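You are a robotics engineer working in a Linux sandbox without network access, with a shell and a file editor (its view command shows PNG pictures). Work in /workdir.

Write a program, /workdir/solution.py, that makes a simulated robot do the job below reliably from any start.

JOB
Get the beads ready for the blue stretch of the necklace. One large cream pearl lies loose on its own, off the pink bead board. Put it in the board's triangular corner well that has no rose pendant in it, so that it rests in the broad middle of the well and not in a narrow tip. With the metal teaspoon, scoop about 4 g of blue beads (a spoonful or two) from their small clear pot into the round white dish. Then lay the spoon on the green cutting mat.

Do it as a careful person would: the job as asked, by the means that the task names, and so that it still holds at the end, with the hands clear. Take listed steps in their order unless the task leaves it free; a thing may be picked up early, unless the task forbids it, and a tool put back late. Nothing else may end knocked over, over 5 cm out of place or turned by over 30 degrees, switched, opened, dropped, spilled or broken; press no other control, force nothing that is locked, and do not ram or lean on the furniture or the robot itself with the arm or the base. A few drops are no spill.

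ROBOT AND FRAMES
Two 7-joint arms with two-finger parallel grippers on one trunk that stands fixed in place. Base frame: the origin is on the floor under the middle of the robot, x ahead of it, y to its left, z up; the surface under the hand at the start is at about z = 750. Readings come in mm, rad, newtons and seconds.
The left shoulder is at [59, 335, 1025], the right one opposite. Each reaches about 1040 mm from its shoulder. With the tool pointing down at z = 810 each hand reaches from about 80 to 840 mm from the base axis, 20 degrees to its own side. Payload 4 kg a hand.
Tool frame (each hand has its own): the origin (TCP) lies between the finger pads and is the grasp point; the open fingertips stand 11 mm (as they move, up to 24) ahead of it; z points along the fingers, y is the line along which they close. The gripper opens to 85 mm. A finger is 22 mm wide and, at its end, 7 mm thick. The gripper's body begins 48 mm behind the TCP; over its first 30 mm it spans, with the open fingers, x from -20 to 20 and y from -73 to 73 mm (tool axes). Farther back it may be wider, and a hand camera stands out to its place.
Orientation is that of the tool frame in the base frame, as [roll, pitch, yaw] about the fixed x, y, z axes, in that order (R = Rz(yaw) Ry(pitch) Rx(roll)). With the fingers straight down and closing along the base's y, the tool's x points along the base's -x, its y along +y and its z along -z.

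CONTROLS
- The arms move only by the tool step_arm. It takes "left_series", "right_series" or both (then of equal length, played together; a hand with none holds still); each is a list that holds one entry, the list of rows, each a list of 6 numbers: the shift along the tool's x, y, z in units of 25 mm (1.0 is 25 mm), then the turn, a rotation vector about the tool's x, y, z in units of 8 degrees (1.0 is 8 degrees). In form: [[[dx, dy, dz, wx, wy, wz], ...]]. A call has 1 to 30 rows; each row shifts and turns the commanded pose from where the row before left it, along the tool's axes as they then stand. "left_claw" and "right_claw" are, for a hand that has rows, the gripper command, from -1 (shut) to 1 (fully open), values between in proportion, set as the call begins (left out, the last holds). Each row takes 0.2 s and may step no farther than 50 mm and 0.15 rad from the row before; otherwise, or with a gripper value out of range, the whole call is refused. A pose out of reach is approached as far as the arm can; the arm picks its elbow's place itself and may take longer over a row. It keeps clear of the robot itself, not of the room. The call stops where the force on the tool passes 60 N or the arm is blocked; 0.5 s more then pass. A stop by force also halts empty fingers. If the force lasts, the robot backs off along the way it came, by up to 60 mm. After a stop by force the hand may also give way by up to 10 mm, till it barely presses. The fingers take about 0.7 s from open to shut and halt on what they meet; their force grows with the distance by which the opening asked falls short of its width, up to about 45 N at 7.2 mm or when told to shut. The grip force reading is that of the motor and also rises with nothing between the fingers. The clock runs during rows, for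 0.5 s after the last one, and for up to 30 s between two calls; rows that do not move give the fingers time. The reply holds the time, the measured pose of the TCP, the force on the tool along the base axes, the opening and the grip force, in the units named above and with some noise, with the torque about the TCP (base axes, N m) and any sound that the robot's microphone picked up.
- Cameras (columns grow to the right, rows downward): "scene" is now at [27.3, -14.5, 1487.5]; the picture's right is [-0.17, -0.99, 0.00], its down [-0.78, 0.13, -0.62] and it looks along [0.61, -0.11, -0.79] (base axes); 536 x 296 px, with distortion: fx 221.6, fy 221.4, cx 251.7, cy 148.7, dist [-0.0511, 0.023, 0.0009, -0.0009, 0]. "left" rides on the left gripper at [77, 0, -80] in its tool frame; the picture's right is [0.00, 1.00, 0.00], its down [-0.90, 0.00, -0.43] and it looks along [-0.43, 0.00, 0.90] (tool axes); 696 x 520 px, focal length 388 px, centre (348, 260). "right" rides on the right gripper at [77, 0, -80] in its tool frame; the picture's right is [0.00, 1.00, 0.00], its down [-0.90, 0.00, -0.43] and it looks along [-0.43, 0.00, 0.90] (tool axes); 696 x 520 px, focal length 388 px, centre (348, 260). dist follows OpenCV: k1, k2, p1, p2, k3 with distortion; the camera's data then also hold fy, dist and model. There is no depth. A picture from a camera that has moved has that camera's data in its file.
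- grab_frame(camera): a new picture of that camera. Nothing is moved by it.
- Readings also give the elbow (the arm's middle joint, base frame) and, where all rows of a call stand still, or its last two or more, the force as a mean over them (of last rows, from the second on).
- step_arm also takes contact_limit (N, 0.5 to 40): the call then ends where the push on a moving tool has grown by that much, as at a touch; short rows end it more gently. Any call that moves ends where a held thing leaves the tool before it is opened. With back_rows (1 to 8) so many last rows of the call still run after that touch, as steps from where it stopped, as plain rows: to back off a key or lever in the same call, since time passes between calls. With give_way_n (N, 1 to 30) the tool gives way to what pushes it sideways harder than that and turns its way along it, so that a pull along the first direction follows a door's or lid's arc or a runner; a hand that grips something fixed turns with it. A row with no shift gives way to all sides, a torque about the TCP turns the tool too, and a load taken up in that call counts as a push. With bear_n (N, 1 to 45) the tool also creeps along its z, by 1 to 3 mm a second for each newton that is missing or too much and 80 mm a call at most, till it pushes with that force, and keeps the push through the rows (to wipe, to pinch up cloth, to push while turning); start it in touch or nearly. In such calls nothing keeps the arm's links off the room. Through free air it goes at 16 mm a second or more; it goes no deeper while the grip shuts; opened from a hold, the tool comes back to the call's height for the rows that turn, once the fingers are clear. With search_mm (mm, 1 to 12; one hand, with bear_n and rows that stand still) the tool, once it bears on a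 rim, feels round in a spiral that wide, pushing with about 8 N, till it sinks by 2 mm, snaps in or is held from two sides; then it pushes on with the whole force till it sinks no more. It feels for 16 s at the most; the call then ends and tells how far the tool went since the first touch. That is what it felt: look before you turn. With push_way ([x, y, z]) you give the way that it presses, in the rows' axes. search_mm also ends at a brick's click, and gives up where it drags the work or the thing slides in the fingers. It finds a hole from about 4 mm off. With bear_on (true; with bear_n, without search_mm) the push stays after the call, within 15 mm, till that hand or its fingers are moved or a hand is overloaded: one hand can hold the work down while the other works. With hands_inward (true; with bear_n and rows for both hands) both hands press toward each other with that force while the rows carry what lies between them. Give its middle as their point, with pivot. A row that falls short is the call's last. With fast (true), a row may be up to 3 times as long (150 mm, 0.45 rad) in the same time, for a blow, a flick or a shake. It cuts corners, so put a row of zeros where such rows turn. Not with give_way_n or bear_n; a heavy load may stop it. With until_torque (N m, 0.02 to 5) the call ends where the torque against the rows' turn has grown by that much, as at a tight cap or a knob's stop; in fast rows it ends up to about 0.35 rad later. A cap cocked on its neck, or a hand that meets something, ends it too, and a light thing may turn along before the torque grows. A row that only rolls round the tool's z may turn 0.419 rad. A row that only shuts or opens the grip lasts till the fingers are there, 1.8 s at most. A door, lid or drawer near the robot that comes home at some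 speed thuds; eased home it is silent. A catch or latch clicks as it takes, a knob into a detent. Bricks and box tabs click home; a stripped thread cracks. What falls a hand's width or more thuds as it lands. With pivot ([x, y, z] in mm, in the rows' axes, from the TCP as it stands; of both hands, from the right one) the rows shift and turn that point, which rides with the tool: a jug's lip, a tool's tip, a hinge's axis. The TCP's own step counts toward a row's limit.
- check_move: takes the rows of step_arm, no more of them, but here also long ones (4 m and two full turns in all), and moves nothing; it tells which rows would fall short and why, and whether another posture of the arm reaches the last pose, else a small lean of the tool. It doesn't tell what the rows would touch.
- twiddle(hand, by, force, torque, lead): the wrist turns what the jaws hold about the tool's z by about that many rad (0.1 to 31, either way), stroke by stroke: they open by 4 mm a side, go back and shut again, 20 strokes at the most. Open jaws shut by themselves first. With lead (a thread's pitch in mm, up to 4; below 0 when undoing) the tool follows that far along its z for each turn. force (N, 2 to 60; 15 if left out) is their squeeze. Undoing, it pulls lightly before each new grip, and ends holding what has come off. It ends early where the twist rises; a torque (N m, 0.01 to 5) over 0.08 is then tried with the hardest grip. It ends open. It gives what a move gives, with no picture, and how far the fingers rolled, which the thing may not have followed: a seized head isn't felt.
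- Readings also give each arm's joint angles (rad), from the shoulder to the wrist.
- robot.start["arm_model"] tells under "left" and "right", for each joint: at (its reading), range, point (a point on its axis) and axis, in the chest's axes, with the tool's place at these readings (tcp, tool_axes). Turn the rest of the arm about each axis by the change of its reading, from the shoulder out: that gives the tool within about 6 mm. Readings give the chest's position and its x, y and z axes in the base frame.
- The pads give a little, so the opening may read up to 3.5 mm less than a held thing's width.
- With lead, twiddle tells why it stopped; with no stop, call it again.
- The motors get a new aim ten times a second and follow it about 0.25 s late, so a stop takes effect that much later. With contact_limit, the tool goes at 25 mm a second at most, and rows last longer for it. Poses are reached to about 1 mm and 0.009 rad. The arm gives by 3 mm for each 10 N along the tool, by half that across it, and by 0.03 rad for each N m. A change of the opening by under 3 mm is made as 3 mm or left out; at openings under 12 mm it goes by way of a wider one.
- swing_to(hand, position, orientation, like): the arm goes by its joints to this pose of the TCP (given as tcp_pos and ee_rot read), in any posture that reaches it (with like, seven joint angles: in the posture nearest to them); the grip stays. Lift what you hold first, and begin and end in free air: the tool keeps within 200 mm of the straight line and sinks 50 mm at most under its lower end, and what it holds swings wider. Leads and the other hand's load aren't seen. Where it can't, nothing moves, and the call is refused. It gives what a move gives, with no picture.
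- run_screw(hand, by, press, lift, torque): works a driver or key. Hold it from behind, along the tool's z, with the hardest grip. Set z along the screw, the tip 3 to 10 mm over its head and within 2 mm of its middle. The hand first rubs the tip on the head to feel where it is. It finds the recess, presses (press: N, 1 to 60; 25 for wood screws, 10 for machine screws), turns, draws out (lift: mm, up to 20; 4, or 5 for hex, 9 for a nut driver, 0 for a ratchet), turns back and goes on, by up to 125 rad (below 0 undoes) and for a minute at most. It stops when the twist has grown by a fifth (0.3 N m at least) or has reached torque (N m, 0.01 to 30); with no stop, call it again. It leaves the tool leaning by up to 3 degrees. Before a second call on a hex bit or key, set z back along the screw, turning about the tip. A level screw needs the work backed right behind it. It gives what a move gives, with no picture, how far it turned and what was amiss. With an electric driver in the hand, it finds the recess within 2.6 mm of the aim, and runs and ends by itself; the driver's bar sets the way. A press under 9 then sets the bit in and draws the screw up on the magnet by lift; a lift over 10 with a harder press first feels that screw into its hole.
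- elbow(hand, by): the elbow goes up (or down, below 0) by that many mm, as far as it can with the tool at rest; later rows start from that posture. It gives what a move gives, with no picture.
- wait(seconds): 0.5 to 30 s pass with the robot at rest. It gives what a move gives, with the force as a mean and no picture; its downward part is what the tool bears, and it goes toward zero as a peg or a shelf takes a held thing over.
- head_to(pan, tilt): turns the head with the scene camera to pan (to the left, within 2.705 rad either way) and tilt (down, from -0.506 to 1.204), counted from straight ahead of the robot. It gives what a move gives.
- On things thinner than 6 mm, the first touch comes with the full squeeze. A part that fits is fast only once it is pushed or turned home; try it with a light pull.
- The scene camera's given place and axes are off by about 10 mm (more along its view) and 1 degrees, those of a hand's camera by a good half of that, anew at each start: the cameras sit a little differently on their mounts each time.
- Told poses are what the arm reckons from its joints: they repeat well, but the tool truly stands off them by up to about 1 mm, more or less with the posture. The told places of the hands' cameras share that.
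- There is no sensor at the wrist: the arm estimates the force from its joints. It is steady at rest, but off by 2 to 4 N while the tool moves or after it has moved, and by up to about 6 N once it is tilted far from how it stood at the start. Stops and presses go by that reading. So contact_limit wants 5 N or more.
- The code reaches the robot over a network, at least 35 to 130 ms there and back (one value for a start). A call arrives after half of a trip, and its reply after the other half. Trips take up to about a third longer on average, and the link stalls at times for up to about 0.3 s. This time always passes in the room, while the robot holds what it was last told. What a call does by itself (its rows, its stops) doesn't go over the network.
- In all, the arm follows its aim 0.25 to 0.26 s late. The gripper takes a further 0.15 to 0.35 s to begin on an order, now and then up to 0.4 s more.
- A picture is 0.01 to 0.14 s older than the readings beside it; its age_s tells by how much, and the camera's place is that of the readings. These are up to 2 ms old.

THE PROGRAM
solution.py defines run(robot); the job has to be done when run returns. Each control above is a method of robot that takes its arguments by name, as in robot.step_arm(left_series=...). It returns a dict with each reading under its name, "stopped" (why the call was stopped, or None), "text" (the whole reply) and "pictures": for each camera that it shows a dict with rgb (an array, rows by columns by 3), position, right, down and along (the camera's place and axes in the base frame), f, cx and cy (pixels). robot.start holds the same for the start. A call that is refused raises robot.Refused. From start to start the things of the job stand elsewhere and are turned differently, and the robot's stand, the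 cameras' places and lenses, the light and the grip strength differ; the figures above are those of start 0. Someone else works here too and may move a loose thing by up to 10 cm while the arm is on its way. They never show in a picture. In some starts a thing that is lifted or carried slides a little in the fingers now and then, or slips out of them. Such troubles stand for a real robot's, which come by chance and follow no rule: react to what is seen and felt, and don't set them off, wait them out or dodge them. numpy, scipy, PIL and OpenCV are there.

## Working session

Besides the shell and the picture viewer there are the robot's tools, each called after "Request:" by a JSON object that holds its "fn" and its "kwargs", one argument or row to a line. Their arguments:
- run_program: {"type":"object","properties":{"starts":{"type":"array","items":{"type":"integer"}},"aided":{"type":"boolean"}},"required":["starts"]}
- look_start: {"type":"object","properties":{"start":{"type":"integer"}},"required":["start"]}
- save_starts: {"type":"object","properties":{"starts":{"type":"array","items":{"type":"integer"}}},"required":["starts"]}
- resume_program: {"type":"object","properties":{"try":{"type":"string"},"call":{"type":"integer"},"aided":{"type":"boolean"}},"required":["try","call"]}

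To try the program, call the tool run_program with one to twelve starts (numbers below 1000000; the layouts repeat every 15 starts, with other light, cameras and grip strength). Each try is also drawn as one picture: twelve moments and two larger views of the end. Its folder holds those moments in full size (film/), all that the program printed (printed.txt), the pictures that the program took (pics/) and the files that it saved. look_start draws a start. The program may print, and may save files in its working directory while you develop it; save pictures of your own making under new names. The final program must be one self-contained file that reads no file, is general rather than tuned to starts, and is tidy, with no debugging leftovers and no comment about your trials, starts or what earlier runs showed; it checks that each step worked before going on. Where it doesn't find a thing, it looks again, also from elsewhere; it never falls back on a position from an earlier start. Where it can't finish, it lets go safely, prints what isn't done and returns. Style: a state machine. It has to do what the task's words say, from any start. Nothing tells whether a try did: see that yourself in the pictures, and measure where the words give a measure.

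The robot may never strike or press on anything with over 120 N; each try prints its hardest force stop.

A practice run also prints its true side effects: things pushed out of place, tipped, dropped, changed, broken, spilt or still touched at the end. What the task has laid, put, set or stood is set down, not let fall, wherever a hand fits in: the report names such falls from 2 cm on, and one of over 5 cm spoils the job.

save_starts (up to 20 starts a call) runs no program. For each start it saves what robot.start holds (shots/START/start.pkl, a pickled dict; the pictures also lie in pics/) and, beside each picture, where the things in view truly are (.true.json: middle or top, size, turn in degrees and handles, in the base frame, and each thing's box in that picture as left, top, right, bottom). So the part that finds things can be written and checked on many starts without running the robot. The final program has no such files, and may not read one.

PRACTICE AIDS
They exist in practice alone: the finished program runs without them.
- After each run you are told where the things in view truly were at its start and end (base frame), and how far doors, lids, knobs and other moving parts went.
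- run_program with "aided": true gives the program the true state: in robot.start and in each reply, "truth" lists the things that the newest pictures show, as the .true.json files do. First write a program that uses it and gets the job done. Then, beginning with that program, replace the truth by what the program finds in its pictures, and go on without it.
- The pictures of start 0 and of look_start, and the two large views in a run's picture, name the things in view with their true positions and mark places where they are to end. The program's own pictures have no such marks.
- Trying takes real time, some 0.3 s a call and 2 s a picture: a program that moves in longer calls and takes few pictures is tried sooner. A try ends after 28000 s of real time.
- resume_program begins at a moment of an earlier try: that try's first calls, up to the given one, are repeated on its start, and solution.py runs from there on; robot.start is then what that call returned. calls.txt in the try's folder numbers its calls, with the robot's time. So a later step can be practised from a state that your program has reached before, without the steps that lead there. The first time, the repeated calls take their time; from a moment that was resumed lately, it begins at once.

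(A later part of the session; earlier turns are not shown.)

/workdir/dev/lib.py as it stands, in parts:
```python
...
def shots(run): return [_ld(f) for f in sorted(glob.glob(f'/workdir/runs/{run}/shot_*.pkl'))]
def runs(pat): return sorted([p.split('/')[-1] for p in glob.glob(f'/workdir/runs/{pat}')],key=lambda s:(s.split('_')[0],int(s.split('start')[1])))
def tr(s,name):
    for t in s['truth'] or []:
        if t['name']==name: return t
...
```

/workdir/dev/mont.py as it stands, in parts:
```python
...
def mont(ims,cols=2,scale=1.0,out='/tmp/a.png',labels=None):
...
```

```bash
cd /workdir && cat src/e_job.py
```

```text
# ---------------------------------------------------------------- the job

# The nearly shut gripper's outer points, in the tool frame.
GRIPPER = np.array([(x, side * y, z) for side in (1, 0, -1) for x, y, z in (
    (11, 20, 24), (-11, 20, 24), (14, 32, 0), (-14, 32, 0), (20, 50, -30), (-20, 50, -30),
    (20, 68, -55), (-20, 68, -55), (-55, 30, -52), (-72, 30, -82), (-90, 30, -113), (100, 45, -65))], float)
CARRY = 80.0
# The bowl's tip on its way through the pot: ahead of the middle, height over the table, dip.
SCOOP_IN = ((-10, 70, 72), (-10, 40, 72))
SCOOP_THROUGH = ((-7, 6, 72), (6, 5, 62), (23, 6, 48), (25, 22, 38), (25, 34, 28), (24, 44, 19))
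SCOOP_OUT = ((17, 48, 16), (17, 56, 8), (19, 68, 0))
POUR = ((8, 55, 0), (6, 32, 20), (4, 18, 38), (0, 18, 62))
YAWS = np.arange(-180.0, 180.0, 15.0)


class Job:
    """The state machine: each state is a method that returns the next state."""

    def __init__(self, robot):
        link = Link(robot)
        self.arms = [Arm(link, "left"), Arm(link, "right")]
        self.parked = set()
        self.mat_views = []
        self.mat = self.board = self.well_side = None
        self.pearl = self.pot = self.dish = self.spoon = None
        self.not_pearls = []
        self.arm = None
        self.hold = None
        self.plan = None
        self.turned_spoon = False
        self.beads = 0
        self.undone = {"pearl": "the pearl is not in its well", "beads": "the dish does not hold about 4 g of beads",
                       "spoon": "the spoon does not lie on the mat"}

    # ------------------------------------------------------------ moving and looking

    def work_with(self, arm):
        """Make room for one arm by parking the other."""
        for other in self.arms:
            if other is not arm:
                self.park(other)
        self.parked.discard(arm)
        self.arm = arm
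        return arm

    def park(self, arm):
        if arm not in self.parked:
            place = np.array([280.0, arm.sign * 680.0, TABLE + 270.0])
            arm.begin([[(place, tool_frame(yaw))] for yaw in YAWS], opening=FULLY_OPEN)
            self.parked.add(arm)

    def nearest_arm(self, point):
        return min(self.arms, key=lambda arm: gap(arm.reach.shoulder, point))

    def overview(self, arm, x=400.0, y=200.0):
        """A picture of the table from high up."""
        turns = np.arange(0.0, 61.0, 15.0)
        place = np.array([x, arm.sign * y, TABLE + 350.0])
        arm.begin([[(place, tool_frame(arm.sign * (turn - 180.0)))] for turn in turns], turns / 100.0, FULLY_OPEN)
        return arm.look()

    def search(self, find, near=None):
        """Look over the table from one place after another until find gives something."""
        arms = sorted(self.arms, key=lambda arm: 0.0 if near is None else gap(arm.reach.shoulder, near))
        for x, y in ((400.0, 200.0), (420.0, 470.0), (560.0, 160.0), (330.0, 90.0)):
            for arm in arms:
                found = find(self.overview(self.work_with(arm), x, y))
                if found is not None:
                    return found
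        raise Setback("a thing is nowhere to be seen")

    def close_look(self, arm, target, distance):
        """A picture of a target from the robot's side, with the fingers wide open."""
        choices = list(itertools.product((0.0, 20.0, 40.0, 70.0), (0.0, 12.0)))
        arm.begin([[aimed(target, distance, arm.sign * (turn - 180.0), 90.0 + lean)] for turn, lean in choices],
                  [turn / 300.0 + lean / 100.0 for turn, lean in choices], FULLY_OPEN)
        return arm.look()

    def clearance(self, points):
        """How far some points stay from the pot and the dish, counting those low enough to meet them."""
        least = 60.0
        for middle, radius, height in ((self.pot, POT_RADIUS, POT_HEIGHT), (self.dish, DISH_RADIUS, DISH_HEIGHT)):
            if middle is not None:
                beside = np.linalg.norm(points[:, :2] - middle[:2], axis=1) - radius
                least = min(least, np.maximum(beside, 2.0 * (points[:, 2] - TABLE - height)).min())
        return least

    def hand_clearance(self, poses):
        return self.clearance(np.concatenate([place + GRIPPER @ frame.T for place, frame in poses]))

    def note_vessels(self, view):
        """Keep the places of the pot and the dish up to date from any picture that shows them."""
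        pot, dish = find_pot(view), find_dish(view)
        self.pot = self.pot if pot is None else pot
        self.dish = self.dish if dish is None else dish

    # ------------------------------------------------------------ getting to know the table

    def survey(self):
        self.parked.clear()
        views = [self.overview(arm) for arm in self.arms]
        self.mat = find_mat(views) or self.search(lambda view: find_mat([view]))
        for arm, edge in zip(self.arms, (self.mat[2], self.mat[1])):
            self.calibrate_camera(self.work_with(arm), np.array([self.mat[0] + 45.0, edge - arm.sign * 110.0, MAT_TOP]))
        views = [View(view.picture, arm.mount) for view, arm in zip(views, self.arms)]
        self.mat_views += views
        self.board = find_board(views)
        for view in views:
            self.note_vessels(view)
            self.spoon = self.spoon or find_spoon(view)
        self.pearl = self.likeliest_pearl([spot for view in views for spot in find_pearls(view)])
        return self.choose_well

    def calibrate_camera(self, arm, target):
        pictures = []
        for distance, yaw, shift in ((280.0, 160.0, (0, 0)), (220.0, 85.0, (0, 0)), (220.0, 10.0, (0, 0)),
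                                     (280.0, 85.0, (-40, -50)), (200.0, 160.0, (0, -40))):
            point = target + [shift[0], arm.sign * shift[1], 0.0]
            backs = (0.0, 30.0, 60.0)
            arm.begin([[aimed(point - [back, 0.0, 0.0], distance, -arm.sign * yaw)] for back in backs],
                      np.divide(backs, 200.0), FULLY_OPEN)
            pictures.append(arm.look().picture)
        arm.mount, marks = calibrate(pictures, target + [30.0, 0.0, 0.0])
        if marks < 60:
            arm.mount = np.zeros(6)
            raise Setback(f"the {arm.side} camera could not be calibrated")
        self.mat_views += [View(picture, arm.mount) for picture in pictures]

    # ------------------------------------------------------------ the pearl

    def choose_well(self):
        if self.board is None:
            self.board = self.search(lambda view: find_board([view]))
        view = self.close_look(self.work_with(self.nearest_arm(self.board)), on_board(self.board, (5, 0, BOARD_TOP)), 200.0)
        self.board = fit_board(view, self.board, (20.0, 8.0, 3.0, 2.0))
        if self.board is None:
            raise Setback("the board's front edge was not made out")
        clutter = {side: well_clutter(view, self.board, side) for side in (1, -1)}
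        if None in clutter.values() or max(clutter.values()) < 1.5 * min(clutter.values()):
            raise Setback("the well with the pendant was not made out")
        self.well_side = min(clutter, key=clutter.get)
        self.not_pearls += [middle for _, middle in find_pearls(self.look_at_well()) if self.over_board(middle)]
        return self.pick_pearl

    @property
    def well(self):
        return well_middle(self.board, self.well_side)

    def look_at_well(self):
        view = self.close_look(self.work_with(self.nearest_arm(self.well)), self.well - [12.0, 0.0, 0.0], 170.0)
        board = fit_board(view, self.board, (6.0, 2.0, 2.0))
        if board is None:
            self.board = self.well_side = None
            raise Setback("the board is not where it was")
        self.board = board
        return view

    def over_board(self, point):
        ahead, aside, _ = turned("z", self.board[2]).T @ (point - at_height(self.board, 0.0))
        return ahead > -3.0 and abs(aside) < BOARD_WIDTH / 2.0 + 3.0

    def likeliest_pearl(self, spots, least=0.09):
        """The best spot that is not part of something else."""
        for score, middle in sorted(spots, key=lambda spot: -spot[0]):
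            on_spoon = self.spoon is not None and min(
                gap(middle, self.spoon[0] - back * heading(self.spoon[1])) for back in range(0, 141, 10)) < 15.0
            on_the_board = self.board is not None and self.over_board(middle)
            beside_well = self.well_side is not None and gap(middle, self.well) < 60.0
            if (score >= least and not on_spoon and (beside_well or not on_the_board)
                    and self.clearance(middle[None]) > 3.0 and all(gap(middle, other) > 8.0 for other in self.not_pearls)):
                return middle
        return None

    def pearl_ways(self):
        """Ways to pick the pearl and set it in the well, their costs and how high it is carried."""
        ways, costs = [], []
        for yaw, well_yaw in itertools.product(YAWS, self.board[2] + np.array([-180.0, -90.0, 0.0, 90.0])):
            if abs(wrapped(yaw - well_yaw)) > 95.0:
                continue
            grasp = self.pearl + (FINGER_TIP - PEARL_RADIUS) * UP, tool_frame(yaw)
            release = self.well + FINGER_TIP * UP, tool_frame(well_yaw)
            for height in (BOARD_TOP + 14.0, TABLE + POT_HEIGHT + 15.0):
                carry = [(at_height(pose[0], height + FINGER_TIP), pose[1]) for pose in (grasp, release)]
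                if self.hand_clearance(between(*carry, 12)) > 8.0:
                    break
            ways.append([raised(grasp, 90.0), grasp, *carry, release])
            costs.append(max(0.0, 25.0 - self.hand_clearance([grasp])) / 30.0 + (height - TABLE) / 300.0
                         + abs(wrapped(yaw - well_yaw)) / 900.0)
        return ways, costs

    def pick_pearl(self):
        if self.pearl is None:
            self.pearl = self.search(lambda view: self.likeliest_pearl(find_pearls(view)), self.well)
        arm = self.work_with(self.nearest_arm((self.pearl + self.well) / 2.0))
        ways, costs = self.pearl_ways()
        choice = arm.begin(ways, costs, 24.0)
        for hover, reach, shift in ((90.0, 110.0, 12.0), (28.0, 30.0, 5.0)):
            arm.move([raised(self.pearl_ways()[0][choice][1], hover)], 20.0)
            expected, view = self.pearl, arm.look()
            self.pearl = self.likeliest_pearl(find_pearls(view, expected, reach), 0.12)
            if self.pearl is None:
                if hover > 50.0:
                    self.not_pearls.append(expected)
                raise Setback("the pearl is not where it was seen")
            if gap(self.pearl, expected) > shift:
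                self.note_vessels(view)
                return self.pick_pearl
        self.plan = self.pearl_ways()[0][choice]
        grasp = self.plan[1]
        arm.move([raised(grasp, 14.0 if self.over_board(self.pearl) else 6.0)], 10.0)
        arm.lower(raised(grasp, -5.0))
        arm.move([raised(arm.pose, 0.9)])
        if not 5.0 < arm.grip(0.0) < 10.0:
            raise Setback("the fingers missed the pearl")
        return self.place_pearl

    def place_pearl(self):
        arm = self.arm
        lifted, over_well, release = self.plan[2:]
        toward_corner = turned("z", self.board[2]) @ [-1.5, self.well_side * 0.8, 0.0]
        release = release[0] + toward_corner, release[1]
        arm.move([lifted], 10.0)
        arm.move([over_well], 20.0)
        arm.move([raised(release, 16.0)], 10.0)
        if arm.opening < 5.0:
            raise Setback("the pearl slipped out")
        arm.lower(raised(release, 1.5))
        if arm.pose[0][2] > release[0][2] + 7.0:
            raise Setback("the fingers came down on the well's rim")
        arm.grip(arm.opening + 4.0)
        arm.move([raised(arm.pose, 25.0)], 6.0)
        self.pearl = None
        return self.check_pearl

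    def check_pearl(self):
        view = self.look_at_well()
        self.pearl = self.likeliest_pearl(find_pearls(view, self.well, 100.0), 0.1)
        if self.pearl is None or gap(self.pearl, self.well) > 8.0:
            raise Setback("the pearl is not in the middle of the well")
        del self.undone["pearl"]
        return self.plan_spoon

    # ------------------------------------------------------------ taking the spoon

    def spoon_way(self, hold, vessel, yaw, marks):
        return [hold.pose(vessel + ahead * heading(yaw) + height * UP, yaw, dip) for ahead, height, dip in marks]

    def round_trip(self, hold, yaw, pour_yaw):
        """The poses that bound one trip from the pot to the dish."""
        return (self.spoon_way(hold, self.pot, yaw, ((0, CARRY, 0), SCOOP_IN[0], SCOOP_THROUGH[0], SCOOP_THROUGH[2], (19, CARRY, 0)))
                + self.spoon_way(hold, self.dish, pour_yaw, ((8, CARRY, 0), POUR[-1])))

    def good_trips(self, arm):
        """The headings for scooping and pouring that leave an arm the most room."""
        pairs = [(yaw, yaw + turn) for yaw in YAWS for turn in (-70.0, -35.0, 0.0, 35.0, 70.0)]
        room, _ = arm.reach.enter([self.round_trip(Hold(), *pair) for pair in pairs])
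        best = {}
        for k in np.argsort(-room):
            if room[k] > 0.1:
                best.setdefault(pairs[k][0], pairs[k])
        return list(best.values())[:10]

    def grasp_ways(self, spoon, trips):
        """Ways to take the lying spoon and go on to scoop and pour, turning either way round."""
        hold = Hold()
        grasp = hold.pose(*spoon)
        lifted = hold.pose(at_height(spoon[0], TABLE + CARRY), spoon[1])
        ways = []
        for trip in trips:
            poses = self.round_trip(hold, *trip)
            middle = between(lifted, poses[0], 2)[0]
            ways += [[lifted, grasp, lifted, (middle[0], turned("z", turn) @ middle[1]), *poses] for turn in (0.0, 180.0)]
        return ways

    def plan_spoon(self):
        if self.spoon is None:
            self.spoon = self.search(find_spoon, self.arm.pose[0])
        if "beads" not in self.undone:
            return self.shift_spoon_to_mat
        if self.pot is None:
            self.pot = self.search(find_pot)
        if self.dish is None:
            self.dish = self.search(find_dish)
        trips = {arm: self.good_trips(arm) for arm in self.arms}
        trips = {arm: found for arm, found in trips.items() if found}
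        if not trips:
            raise Setback("neither hand can scoop from the pot into the dish")
        room = {arm: arm.reach.enter(self.grasp_ways(self.spoon, trips[arm]))[0].max() for arm in trips}
        arm = max(room, key=lambda arm: room[arm] - gap(arm.reach.shoulder, self.spoon[0]) / 3000.0)
        enough = 0.06 if self.turned_spoon else 0.16
        if room[arm] > enough and self.hand_clearance([Hold().pose(*self.spoon)]) > 4.0:
            self.plan = trips[arm]
            self.work_with(arm)
            return self.take_spoon
        self.plan = self.better_spoon_places(trips)
        return self.turn_spoon

    def spoon_points(self, spoon):
        return spoon[0] + spoon_outline()[::4] @ turned("z", spoon[1]).T

    def better_spoon_places(self, trips):
        """Free places on the table from which a hand can take the spoon to scoop, with their costs."""
        here = self.spoon_points(self.spoon)
        middle = self.spoon[0] - SPOON_LENGTH / 2.0 * heading(self.spoon[1])
        nearest = min(here[:, 0].min(), self.pot[0] - POT_RADIUS, self.dish[0] - DISH_RADIUS + 15.0)
        shifts = sorted(itertools.product(np.arange(-180.0, 181.0, 30.0), repeat=2), key=lambda shift: np.hypot(*shift))
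        places = []
        for yaw in YAWS[::2]:
            for shift in shifts:
                spoon = at_height(middle + [*shift, 0.0], TABLE + SPOON_RIM) + SPOON_LENGTH / 2.0 * heading(yaw), yaw
                points = self.spoon_points(spoon)
                if (nearest <= points[:, 0].min() and points[:, 0].max() < self.mat[0] - 12.0
                        and self.clearance(points) > 30.0 and self.hand_clearance([Hold().pose(*spoon)]) > 20.0):
                    places.append((spoon, np.hypot(*shift) / 1000.0))
                    break
        rated = []
        for spoon, cost in places:
            room = max(arm.reach.enter(self.grasp_ways(spoon, trips[arm][:5]))[0].max() for arm in trips)
            if room > 0.12:
                rated.append((spoon, cost - min(room, AMPLE_ROOM)))
        if not rated:
            raise Setback("there is no free place from which to take the spoon")
        return rated

    def see_spoon(self, view):
        """Update the lying spoon's place from a close picture; tells whether it is about where it was."""
        expected = self.spoon
        self.spoon = find_spoon(view) or fit_spoon(view, *expected, (6.0, 3.0, 1.5))
        if self.spoon is None:
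            raise Setback("the spoon is not where it was seen")
        return gap(self.spoon[0], expected[0]) < 15.0 and abs(wrapped(self.spoon[1] - expected[1])) < 12.0

    def pinch_spoon(self, grasp):
        arm = self.arm
        arm.move([raised(grasp, 8.0)], 12.0)
        arm.lower(raised(grasp, -6.0))
        if arm.pose[0][2] > grasp[0][2] + 4.0:
            raise Setback("a finger came down on something beside the spoon's handle")
        arm.move([raised(arm.pose, 0.9)])
        if not 3.0 < arm.grip(0.0) < 11.0:
            raise Setback("the fingers missed the spoon's handle")

    def upright_grasp(self, spoon, side):
        """The pose that pinches the middle of the lying spoon from straight above."""
        middle = spoon[0] - SPOON_LENGTH / 2.0 * heading(spoon[1])
        return middle + (FINGER_TIP - SPOON_RIM) * UP, tool_frame(spoon[1] + side)

    def turn_spoon(self):
        """Lay the spoon so that a hand can take it at the slant that scooping needs."""
        arm = self.work_with(self.nearest_arm(self.spoon[0]))
        choices = list(itertools.product(self.plan, (0.0, 180.0), (0.0, 180.0)))

        def way(choice, height=CARRY):
            (goal, _), side, turn = choice
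            grasp, release = self.upright_grasp(self.spoon, side), self.upright_grasp(goal, side)
            lifted, over = raised(grasp, height), raised(release, height)
            middle = between(lifted, over, 2)[0]
            return [raised(grasp, 110.0), grasp, lifted, (middle[0], turned("z", turn) @ middle[1]), over, release]

        costs = [cost + (turn + abs(wrapped(goal[1] - self.spoon[1]))) / 2000.0 for (goal, cost), _, turn in choices]
        choice = choices[arm.begin([way(choice) for choice in choices], costs, FULLY_OPEN)]
        if not self.see_spoon(arm.look()):
            return self.plan_spoon
        arm.move([raised(way(choice)[1], 50.0)], opening=30.0)
        self.pinch_spoon(way(choice)[1])
        for height in (12.0, DISH_HEIGHT + 12.0, CARRY):
            poses = subdivided(way(choice, height)[2], way(choice, height)[3:5], 15.0, 0.15)
            swept = np.array([(along, 0.0, FINGER_TIP) for along in range(-70, 71, 20)])
            if min(self.hand_clearance(poses), self.clearance(np.concatenate([p + swept @ f.T for p, f in poses])) - 15.0) > 5.0:
                break
        lifted, middle, over, release = way(choice, height)[2:]
        self.spoon = None
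        arm.move([lifted], 10.0)
        arm.move([middle, over, raised(release, 6.0)], 20.0)
        arm.lower(raised(release, 0.8))
        arm.grip(30.0)
        arm.move([raised(release, 90.0)], 20.0)
        self.spoon, self.turned_spoon = choice[0][0], True
        return self.plan_spoon

    def take_spoon(self):
        arm = self.arm
        arm.begin(self.grasp_ways(self.spoon, self.plan), opening=60.0)
        if not self.see_spoon(arm.look()):
            self.turned_spoon = False
            return self.plan_spoon
        arm.move([raised(Hold().pose(*self.spoon), 30.0)], 20.0, opening=26.0)
        self.spoon = fit_spoon(arm.look(), *self.spoon, (3.0, 1.5))
        if self.spoon is None:
            raise Setback("the spoon is not where it was seen")
        self.pinch_spoon(Hold().pose(*self.spoon))
        lifted = Hold().pose(at_height(self.spoon[0], TABLE + CARRY), self.spoon[1])
        self.hold, self.spoon, self.turned_spoon = Hold(), None, False
        arm.move([lifted], 12.0)
        return self.aim_at_pot

    # ------------------------------------------------------------ scooping and pouring

    def sight(self, vessel, yaw, aside, height=72.0):
        """The pose from which the camera looks down on a vessel past the empty spoon."""
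        return self.hold.pose(vessel + 30.0 * heading(yaw) + aside * heading(yaw + 90.0) + height * UP, yaw, 30.0)

    def level_spoon(self):
        tip, yaw = self.hold.spoon(self.arm.pose)
        self.arm.move([self.hold.pose(at_height(tip, max(tip[2], TABLE + CARRY)), yaw)], 25.0)

    def aim_at_pot(self):
        arm, hold = self.arm, self.hold
        self.level_spoon()
        choices = list(itertools.product(YAWS, (-70.0, -35.0, 0.0, 35.0, 70.0), (55.0, -55.0)))
        ways = []
        for yaw, turn, aside in choices:
            trip = self.round_trip(hold, yaw, yaw + turn)
            ways.append([trip[0], self.sight(self.pot, yaw, aside), *trip[1:]])
        costs = [abs(turn) / 1000.0 + 0.05 * (gap(self.pot + aside * heading(yaw + 90.0), self.dish) < DISH_RADIUS + 35.0)
                 for yaw, turn, aside in choices]
        choice = arm.begin(ways, costs, loaded=True)
        yaw, turn, _ = choices[choice]
        arm.move([ways[choice][1]], 25.0)
        expected, view = self.pot, arm.look()
        pot = find_pot(view)
        if pot is None:
            arm.move([raised(arm.pose, 110.0)])
            pot = find_pot(arm.look())
        if pot is None:
            self.pot = None
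            raise Setback("the pot is not where it was seen")
        if gap(pot, expected) > 15.0:
            self.pot = pot
            return self.aim_at_pot
        self.pot, hold = fit_pot(view, pot), hold.measured(view)
        if self.pot is None or hold is None:
            self.pot = pot
            raise Setback("the pot or the spoon's bowl was not made out")
        self.hold, self.plan = hold, (yaw, yaw + turn)
        return self.scoop

    def scoop(self):
        arm, hold, yaw = self.arm, self.hold, self.plan[0]
        arm.move(self.spoon_way(hold, self.pot, yaw, SCOOP_IN[:1]), 20.0)
        arm.move(self.spoon_way(hold, self.pot, yaw, SCOOP_IN[1:]), 10.0)
        arm.move(self.spoon_way(hold, self.pot, yaw, SCOOP_THROUGH + SCOOP_OUT), 5.0, 0.05)
        arm.look()
        return self.pour

    def pour(self):
        arm, hold = self.arm, self.hold
        self.level_spoon()
        for _ in range(3):
            turns = np.arange(-90.0, 91.0, 15.0)
            ways = [self.spoon_way(hold, self.dish, self.plan[1] + turn, ((8, CARRY, 0), POUR[-1])) for turn in turns]
            yaw = self.plan[1] + turns[arm.begin(ways, np.abs(turns) / 500.0, loaded=True)]
            expected, self.dish = self.dish, find_dish(arm.look())
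            if self.dish is None:
                raise Setback("the dish is not where it was seen")
            if gap(self.dish, expected) < 15.0:
                break
        arm.move(self.spoon_way(hold, self.dish, yaw, POUR), 8.0, 0.07)
        self.plan = (self.plan[0], yaw)
        return self.weigh

    def weigh(self):
        arm, hold, yaw = self.arm, self.hold, self.plan[1]
        arm.move(self.spoon_way(hold, self.dish, yaw, ((0, 72, 45),)), 15.0)
        sights = [self.sight(self.dish, yaw, aside) for aside in (75.0, -75.0)]
        arm.move([sights[int(np.argmax(arm.reach.follow(arm.reading("joint angles"), [[pose] for pose in sights])))]], 25.0)
        arm.look()
        self.beads += 9
        if self.beads < 15:
            return self.aim_at_pot
        del self.undone["beads"]
        return self.lay_spoon

    # ------------------------------------------------------------ putting the spoon down

    def mat_places(self):
        """Places for the spoon on the bare mat, with room for the hand, and how snug each is."""
        front, right, left = self.mat
        chart = Chart((front + 100.0, (right + left) / 2.0), 420.0, 3.0, MAT_TOP)
        bare = np.any([view.sample(closed(view.green, 3).astype(np.uint8), chart.points) for view in self.mat_views], axis=0)
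        bare = closed(bare, 1)
        on_mat, unhindered = (ndimage.distance_transform_edt(mask) * chart.cell
                              for mask in (bare, bare | (chart.points[..., 0] < front + 15.0)))

        def least(distances, points):
            return ndimage.map_coordinates(distances, chart.cells(points).T, order=0).min()

        places = []
        for middle in chart.points[::5, ::5][on_mat[::5, ::5] > 25.0]:
            for yaw in YAWS:
                spoon = middle + SPOON_RIM * UP + SPOON_LENGTH / 2.0 * heading(yaw), yaw
                margin = least(on_mat, spoon[0] - np.arange(0.0, 141.0, 20.0)[:, None] * heading(yaw))
                if margin > 22.0 and middle[0] < front + 160.0:
                    place, frame = Hold().pose(*spoon)
                    hand = place + GRIPPER @ frame.T
                    if (least(unhindered, hand[hand[:, 2] < MAT_TOP + 45.0]) > 6.0
                            and self.clearance(np.concatenate([hand, self.spoon_points(spoon)])) > 12.0):
                        places.append((spoon, max(0.0, 40.0 - margin) / 150.0))
        if not places:
            raise Setback("there is no bare place on the mat")
        return places

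    def lay_spoon(self):
        arm, hold = self.arm, self.hold
        self.level_spoon()
        places = self.mat_places()
        ways = [[hold.pose(at_height(tip, TABLE + CARRY), yaw), hold.pose(tip, yaw)] for (tip, yaw), _ in places]
        costs = [cost + gap(tip, arm.pose[0]) / 2000.0 for (tip, _), cost in places]
        spoon = places[arm.begin(ways, costs, loaded=True)][0]
        release = (hold.measured(arm.look()) or hold).pose(*spoon)
        release = raised(release, max(0.0, MAT_TOP + 0.5 - (release[0] + release[1] @ Hold.CORNER)[2]))
        arm.move([raised(release, 8.0)], 12.0)
        arm.lower(raised(release, 0.5))
        arm.grip(26.0)
        self.hold, self.spoon = None, spoon
        arm.move([raised(arm.pose, 20.0)], 8.0)
        arm.move([raised(arm.pose, 60.0)], 20.0, opening=FULLY_OPEN)
        return self.check_spoon

    def check_spoon(self):
        view = self.arm.look()
        self.see_spoon(view)
        front, right, left = self.mat
        points = self.spoon_points(self.spoon)
        if points[:, 0].min() < front - 5.0 or points[:, 1].min() < right - 5.0 or points[:, 1].max() > left + 5.0:
            raise Setback("the spoon does not lie wholly on the mat")
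        del self.undone["spoon"]
        return self.finish

    def finish(self):
        for arm in self.arms:
            self.park(arm)
        print("Not done: " + "; ".join(self.undone.values()) + "." if self.undone else "The job is done.")

    def run(self):
        state = self.survey
        while state is not None:
            try:
                state = state()
            except Setback as setback:
                print(f"{state.__name__}: {setback}")
                return


def run(robot):
    Job(robot).run()
```

```bash
cd /workdir && cat dev/hook.py dev/lib.py dev/build.sh dev/mont.py; ls runs | tail -20
```

```text
# ------------------------------------------------ development only
import pickle as _pickle, sys as _sys, time as _time
_n = [0]; _truth = [None]; _job = [None]
_call = Link.call
def _logged_call(self, control, **orders):
    reply = _call(self, control, **orders)
    if control == 'grab_frame': _truth[0] = reply.get('truth')
    if control == 'check_move' and 'short' in reply['text']: _log('check', reply['text'][:170])
    if control == 'swing_to': _log('swing', orders['hand'])
    if 'sound' in reply['text']: _log('sound', [l for l in reply['text'].split('\n') if 'sound' in l])
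    return reply
Link.call = _logged_call
def _log(*a):
    with open('log.txt', 'a') as f: print('%6.1f' % _job[0].arms[0].link.readings['time'], *a, file=f)
_look = Arm.look
def _saved_look(self):
    view = _look(self)
    f = _sys._getframe(1); names = []
    while f and f.f_code.co_name not in ('run', 'wrapper'): names.append(f.f_code.co_name); f = f.f_back
    j = _job[0]
    d = dict(view.picture, tag=names[-1], by=names[0], cam=self.side, mount=self.mount, truth=_truth[0], time=self.link.readings['time'],
             state={k: getattr(j, k) for k in ('pot', 'dish', 'spoon', 'pearl', 'board', 'mat', 'beads')}, hold=j.hold and j.hold.parameters)
    _pickle.dump(d, open(f'shot_{_n[0]:03d}.pkl', 'wb')); _n[0] += 1
    return view
Arm.look = _saved_look
_init = Job.__init__
def _noted_init(self, robot):
    _init(self, robot); _job[0] = self
Job.__init__ = _noted_init
def _wrap(name):
    f = getattr(Job, name)
    @functools.wraps(f)
    def wrapper(self):
        t = _time.process_time()
        try:
            return f(self)
        except Setback as e:
            _log('SETBACK', e); raise
        finally:
            r = lambda v: None if v is None else np.round(np.asarray(v, float), 1).tolist()
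            _log(name, self.arm and self.arm.side, 'cpu %.1f' % (_time.process_time() - t), 'shots', _n[0], 'pot', r(self.pot), 'hold', r(self.hold and self.hold.parameters),
                 'w', self.arm and self.arm.opening, 'beads', self.beads, 'plan', self.plan if isinstance(self.plan, tuple) else '')
    setattr(Job, name, wrapper)
for _name in ('survey choose_well pick_pearl place_pearl check_pearl plan_spoon turn_spoon take_spoon aim_at_pot scoop pour weigh lay_spoon check_spoon finish '
              'judge_load shed recover shift_spoon_to_mat carry settle').split():
    if hasattr(Job, _name): _wrap(_name)
import sys,glob,pickle,time
sys.path.insert(0,'/workdir/dev')
from mont import mont
for _f in sorted(glob.glob('/workdir/src/*.py')): exec(compile(open(_f).read(),_f,'exec'))
def _ld(f):
    d=pickle.load(open(f,'rb'))
    if 'opening' not in d and d.get('cam') in('left','right'): d['opening']=d['rep'][d['cam']+'_gripper_width']
    return d
def shots(run): return [_ld(f) for f in sorted(glob.glob(f'/workdir/runs/{run}/shot_*.pkl'))]
def runs(pat): return sorted([p.split('/')[-1] for p in glob.glob(f'/workdir/runs/{pat}')],key=lambda s:(s.split('_')[0],int(s.split('start')[1])))
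def tr(s,name):
    for t in s['truth'] or []:
        if t['name']==name: return t
np.set_printoptions(precision=2,suppress=True,linewidth=170)
#!/bin/bash
cd /workdir; cat src/*.py > solution.py
[ "$1" = final ] || cat dev/hook.py "$@" >> solution.py
python3 -m py_compile solution.py && wc -l solution.py
import sys,glob,pickle,cv2,numpy as np
def load(run):
    return [pickle.load(open(f,'rb')) for f in sorted(glob.glob(f'/workdir/runs/{run}*/shot_*.pkl'))]
def mont(ims,cols=2,scale=1.0,out='/tmp/a.png',labels=None):
    ims=[cv2.resize(i,None,fx=scale,fy=scale,interpolation=cv2.INTER_AREA if scale<1 else cv2.INTER_CUBIC) for i in ims]
    H=max(i.shape[0] for i in ims);W=max(i.shape[1] for i in ims)
    rows=(len(ims)+cols-1)//cols
    M=np.zeros((rows*H,cols*W,3),np.uint8)
    for k,i in enumerate(ims):
        i=np.ascontiguousarray(i[...,::-1])
        if labels: cv2.putText(i,labels[k],(4,14),0,0.45,(0,255,255),1)
        M[k//cols*H:k//cols*H+i.shape[0],k%cols*W:k%cols*W+i.shape[1]]=i
    cv2.imwrite(out,M)
if __name__=='__main__':
    S=load(sys.argv[1]); cols=int(sys.argv[2]); sc=float(sys.argv[3])
    sel=sys.argv[4] if len(sys.argv)>4 else ''
    idx=[i for i,s in enumerate(S) if any(x in s['tag'] for x in sel.split(','))]
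    crop=eval(sys.argv[5]) if len(sys.argv)>5 else None
    f=(lambda a:a[crop[1]:crop[3],crop[0]:crop[2]]) if crop else (lambda a:a)
    mont([f(S[i]['rgb']) for i in idx],cols,sc,labels=[f"{i} {S[i]['tag']}" for i in idx])
007_start2
008_start2
009_start4
010_start4
011_start4
012_start4
013_start7
014_start7
015_start13
016_start6
017_start0
017_start1
017_start2
017_start3
017_start4
017_start5
017_start6
017_start7
018_start13
018_start5
```

```bash
cd /workdir && for r in 018_start5 018_start13; do echo == $r; cat runs/$r/log.txt; cat runs/$r/printed.txt; ls runs/$r | tr '\n' ' '; done; python3 - <<'E'
exec(open('/workdir/dev/lib.py').read())
for r in runs('018*'):
    for i,s in enumerate(shots(r)): print(r,i,s['tag'],s['by'],s['cam'],round(s['time'],1))
E
```

```text
== 018_start5
  47.9 survey right cpu 9.7 shots 12 pot [393.1, -175.0, 750.0] hold None w 85.2 beads 0 plan 
  58.9 choose_well right cpu 0.2 shots 14 pot [393.1, -175.0, 750.0] hold None w 85.2 beads 0 plan 
  70.5 pick_pearl right cpu 0.6 shots 16 pot [393.1, -175.0, 750.0] hold None w 8.0 beads 0 plan 
  81.0 place_pearl right cpu 0.2 shots 16 pot [393.1, -175.0, 750.0] hold None w 11.6 beads 0 plan 
  82.9 check_pearl right cpu 0.2 shots 17 pot [393.1, -175.0, 750.0] hold None w 85.2 beads 0 plan 
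  89.2 plan_spoon left cpu 0.7 shots 17 pot [393.1, -175.0, 750.0] hold None w 85.2 beads 0 plan 
 103.1 take_spoon left cpu 0.8 shots 19 pot [393.1, -175.0, 750.0] hold [98.0, 0.0, 0.0, 0.0] w 7.6 beads 0 plan 
 111.6 aim_at_pot left cpu 0.8 shots 20 pot [387.4, -172.0, 750.0] hold [96.8, -2.1, 0.4, 0.6] w 7.6 beads 0 plan (np.float64(-135.0), np.float64(-135.0))
 123.8 scoop left cpu 0.1 shots 21 pot [387.4, -172.0, 750.0] hold [96.8, -2.1, 0.4, 0.6] w 7.6 beads 0 plan (np.float64(-135.0), np.float64(-135.0))
 132.5 pour left cpu 0.1 shots 22 pot [387.4, -172.0, 750.0] hold [96.8, -2.1, 0.4, 0.6] w 7.6 beads 0 plan (np.float64(-135.0), np.float64(-135.0))
 135.6 weigh left cpu 0.0 shots 23 pot [387.4, -172.0, 750.0] hold [96.8, -2.1, 0.4, 0.6] w 7.6 beads 9 plan (np.float64(-135.0), np.float64(-135.0))
 141.9 aim_at_pot left cpu 0.7 shots 24 pot [383.7, -172.4, 750.0] hold [96.5, -3.7, -0.1, 2.0] w 7.6 beads 9 plan (np.float64(-135.0), np.float64(-135.0))
 154.4 scoop left cpu 0.0 shots 25 pot [383.7, -172.4, 750.0] hold [96.5, -3.7, -0.1, 2.0] w 7.6 beads 9 plan (np.float64(-135.0), np.float64(-135.0))
 163.2 pour left cpu 0.1 shots 26 pot [383.7, -172.4, 750.0] hold [96.5, -3.7, -0.1, 2.0] w 7.6 beads 9 plan (np.float64(-135.0), np.float64(-135.0))
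 166.3 weigh left cpu 0.0 shots 27 pot [383.7, -172.4, 750.0] hold [96.5, -3.7, -0.1, 2.0] w 7.6 beads 18 plan (np.float64(-135.0), np.float64(-135.0))
 180.5 lay_spoon left cpu 0.7 shots 28 pot [383.7, -172.4, 750.0] hold None w 85.2 beads 18 plan (np.float64(-135.0), np.float64(-135.0))
 180.5 check_spoon left cpu 0.8 shots 29 pot [383.7, -172.4, 750.0] hold None w 85.2 beads 18 plan (np.float64(-135.0), np.float64(-135.0))
 185.9 finish left cpu 0.1 shots 29 pot [383.7, -172.4, 750.0] hold None w 85.2 beads 18 plan (np.float64(-135.0), np.float64(-135.0))
The job is done.
calls.txt film film.png log.txt pics printed.txt shot_000.pkl shot_001.pkl shot_002.pkl shot_003.pkl shot_004.pkl shot_005.pkl shot_006.pkl shot_007.pkl shot_008.pkl shot_009.pkl shot_010.pkl shot_011.pkl shot_012.pkl shot_013.pkl shot_014.pkl shot_015.pkl shot_016.pkl shot_017.pkl shot_018.pkl shot_019.pkl shot_020.pkl shot_021.pkl shot_022.pkl shot_023.pkl shot_024.pkl shot_025.pkl shot_026.pkl shot_027.pkl shot_028.pkl solution.py == 018_start13
  47.8 survey right cpu 9.3 shots 12 pot [532.3, -27.9, 750.0] hold None w 85.2 beads 0 plan 
  58.4 choose_well right cpu 0.2 shots 14 pot [532.3, -27.9, 750.0] hold None w 85.2 beads 0 plan 
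  70.2 pick_pearl right cpu 0.5 shots 16 pot [532.3, -27.9, 750.0] hold None w 8.0 beads 0 plan 
  81.1 place_pearl right cpu 0.1 shots 16 pot [532.3, -27.9, 750.0] hold None w 12.4 beads 0 plan 
  83.0 check_pearl right cpu 0.2 shots 17 pot [532.3, -27.9, 750.0] hold None w 85.2 beads 0 plan 
  83.0 plan_spoon right cpu 1.9 shots 17 pot [532.3, -27.9, 750.0] hold None w 85.2 beads 0 plan 
 111.6 turn_spoon left cpu 0.9 shots 18 pot [532.3, -27.9, 750.0] hold None w 30.0 beads 0 plan 
 115.7 plan_spoon right cpu 0.8 shots 18 pot [532.3, -27.9, 750.0] hold None w 85.2 beads 0 plan 
 124.7 SETBACK the spoon is not where it was seen
 124.7 take_spoon right cpu 0.9 shots 20 pot [532.3, -27.9, 750.0] hold None w 26.4 beads 0 plan 
take_spoon: the spoon is not where it was seen
calls.txt film film.png log.txt pics printed.txt shot_000.pkl shot_001.pkl shot_002.pkl shot_003.pkl shot_004.pkl shot_005.pkl shot_006.pkl shot_007.pkl shot_008.pkl shot_009.pkl shot_010.pkl shot_011.pkl shot_012.pkl shot_013.pkl shot_014.pkl shot_015.pkl shot_016.pkl shot_017.pkl shot_018.pkl shot_019.pkl solution.py 018_start5 0 survey overview left 2.1
018_start5 1 survey overview right 4.2
018_start5 2 survey calibrate_camera left 11.6
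018_start5 3 survey calibrate_camera left 14.9
018_start5 4 survey calibrate_camera left 18.2
018_start5 5 survey calibrate_camera left 21.5
018_start5 6 survey calibrate_camera left 24.7
018_start5 7 survey calibrate_camera right 34.8
018_start5 8 survey calibrate_camera right 38.1
018_start5 9 survey calibrate_camera right 41.4
018_start5 10 survey calibrate_camera right 44.7
018_start5 11 survey calibrate_camera right 47.9
018_start5 12 choose_well close_look right 56.9
018_start5 13 choose_well close_look right 58.9
018_start5 14 pick_pearl pick_pearl right 61.9
018_start5 15 pick_pearl pick_pearl right 63.8
018_start5 16 check_pearl close_look right 82.9
018_start5 17 take_spoon take_spoon left 92.7
018_start5 18 take_spoon take_spoon left 94.8
018_start5 19 aim_at_pot aim_at_pot left 111.6
018_start5 20 scoop scoop left 123.8
018_start5 21 pour pour left 127.7
018_start5 22 weigh weigh left 135.6
018_start5 23 aim_at_pot aim_at_pot left 141.9
018_start5 24 scoop scoop left 154.4
018_start5 25 pour pour left 158.3
018_start5 26 weigh weigh left 166.3
018_start5 27 lay_spoon lay_spoon left 172.0
018_start5 28 check_spoon check_spoon left 180.5
018_start13 0 survey overview left 1.7
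018_start13 1 survey overview right 3.9
018_start13 2 survey calibrate_camera left 11.1
018_start13 3 survey calibrate_camera left 14.5
018_start13 4 survey calibrate_camera left 17.8
018_start13 5 survey calibrate_camera left 21.3
018_start13 6 survey calibrate_camera left 24.6
018_start13 7 survey calibrate_camera right 34.4
018_start13 8 survey calibrate_camera right 37.8
018_start13 9 survey calibrate_camera right 41.1
018_start13 10 survey calibrate_camera right 44.5
018_start13 11 survey calibrate_camera right 47.8
018_start13 12 choose_well close_look right 56.4
018_start13 13 choose_well close_look right 58.4
018_start13 14 pick_pearl pick_pearl right 61.6
018_start13 15 pick_pearl pick_pearl right 63.5
018_start13 16 check_pearl close_look right 83.0
018_start13 17 turn_spoon turn_spoon left 93.3
018_start13 18 take_spoon take_spoon right 122.5
018_start13 19 take_spoon take_spoon right 124.7
```

```bash
cd /workdir && python3 - <<'E'
exec(open('/workdir/dev/lib.py').read())
S=shots('018_start13')
for i in (17,18,19):
    s=S[i]; print(i, s['state']['spoon'], tr(s,'teaspoon') or [t['name'] for t in s['truth']])
S5=shots('018_start5')
mont([S[i]['rgb'] for i in (17,18,19)]+[S5[18]['rgb']],2,1.0)
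mont([S5[i]['rgb'] for i in range(19,29)],3,0.8,out='/tmp/b.png',labels=[str(i)+S5[i]['tag'] for i in range(19,29)])
E
```

```text
17 (array([558.15, 337.11, 758.5 ]), 351.42240247606185) {'name': 'teaspoon', 'centre': [491.0, 348.0, 757.0], 'size': [140.0, 29.0, 14.0], 'yaw': -10.0, 'tilt': 0, 'foot_top_z': [750.0, 764.0], 'handles': [[472.0, 351.0, 757.0]]}
18 (array([549.55, 382.55, 758.5 ]), np.float64(30.0)) {'name': 'teaspoon', 'centre': [489.0, 348.0, 757.0], 'size': [140.0, 29.0, 14.0], 'yaw': 30.0, 'tilt': 0, 'foot_top_z': [750.0, 764.0], 'handles': [[472.0, 338.0, 757.0]]}
19 (array([549.74, 382.57, 758.5 ]), 29.988691188058148) {'name': 'teaspoon', 'centre': [438.0, 331.0, 757.0], 'size': [140.0, 29.0, 14.0], 'yaw': 30.0, 'tilt': 0, 'foot_top_z': [750.0, 764.0], 'handles': [[421.0, 322.0, 757.0]]}
```

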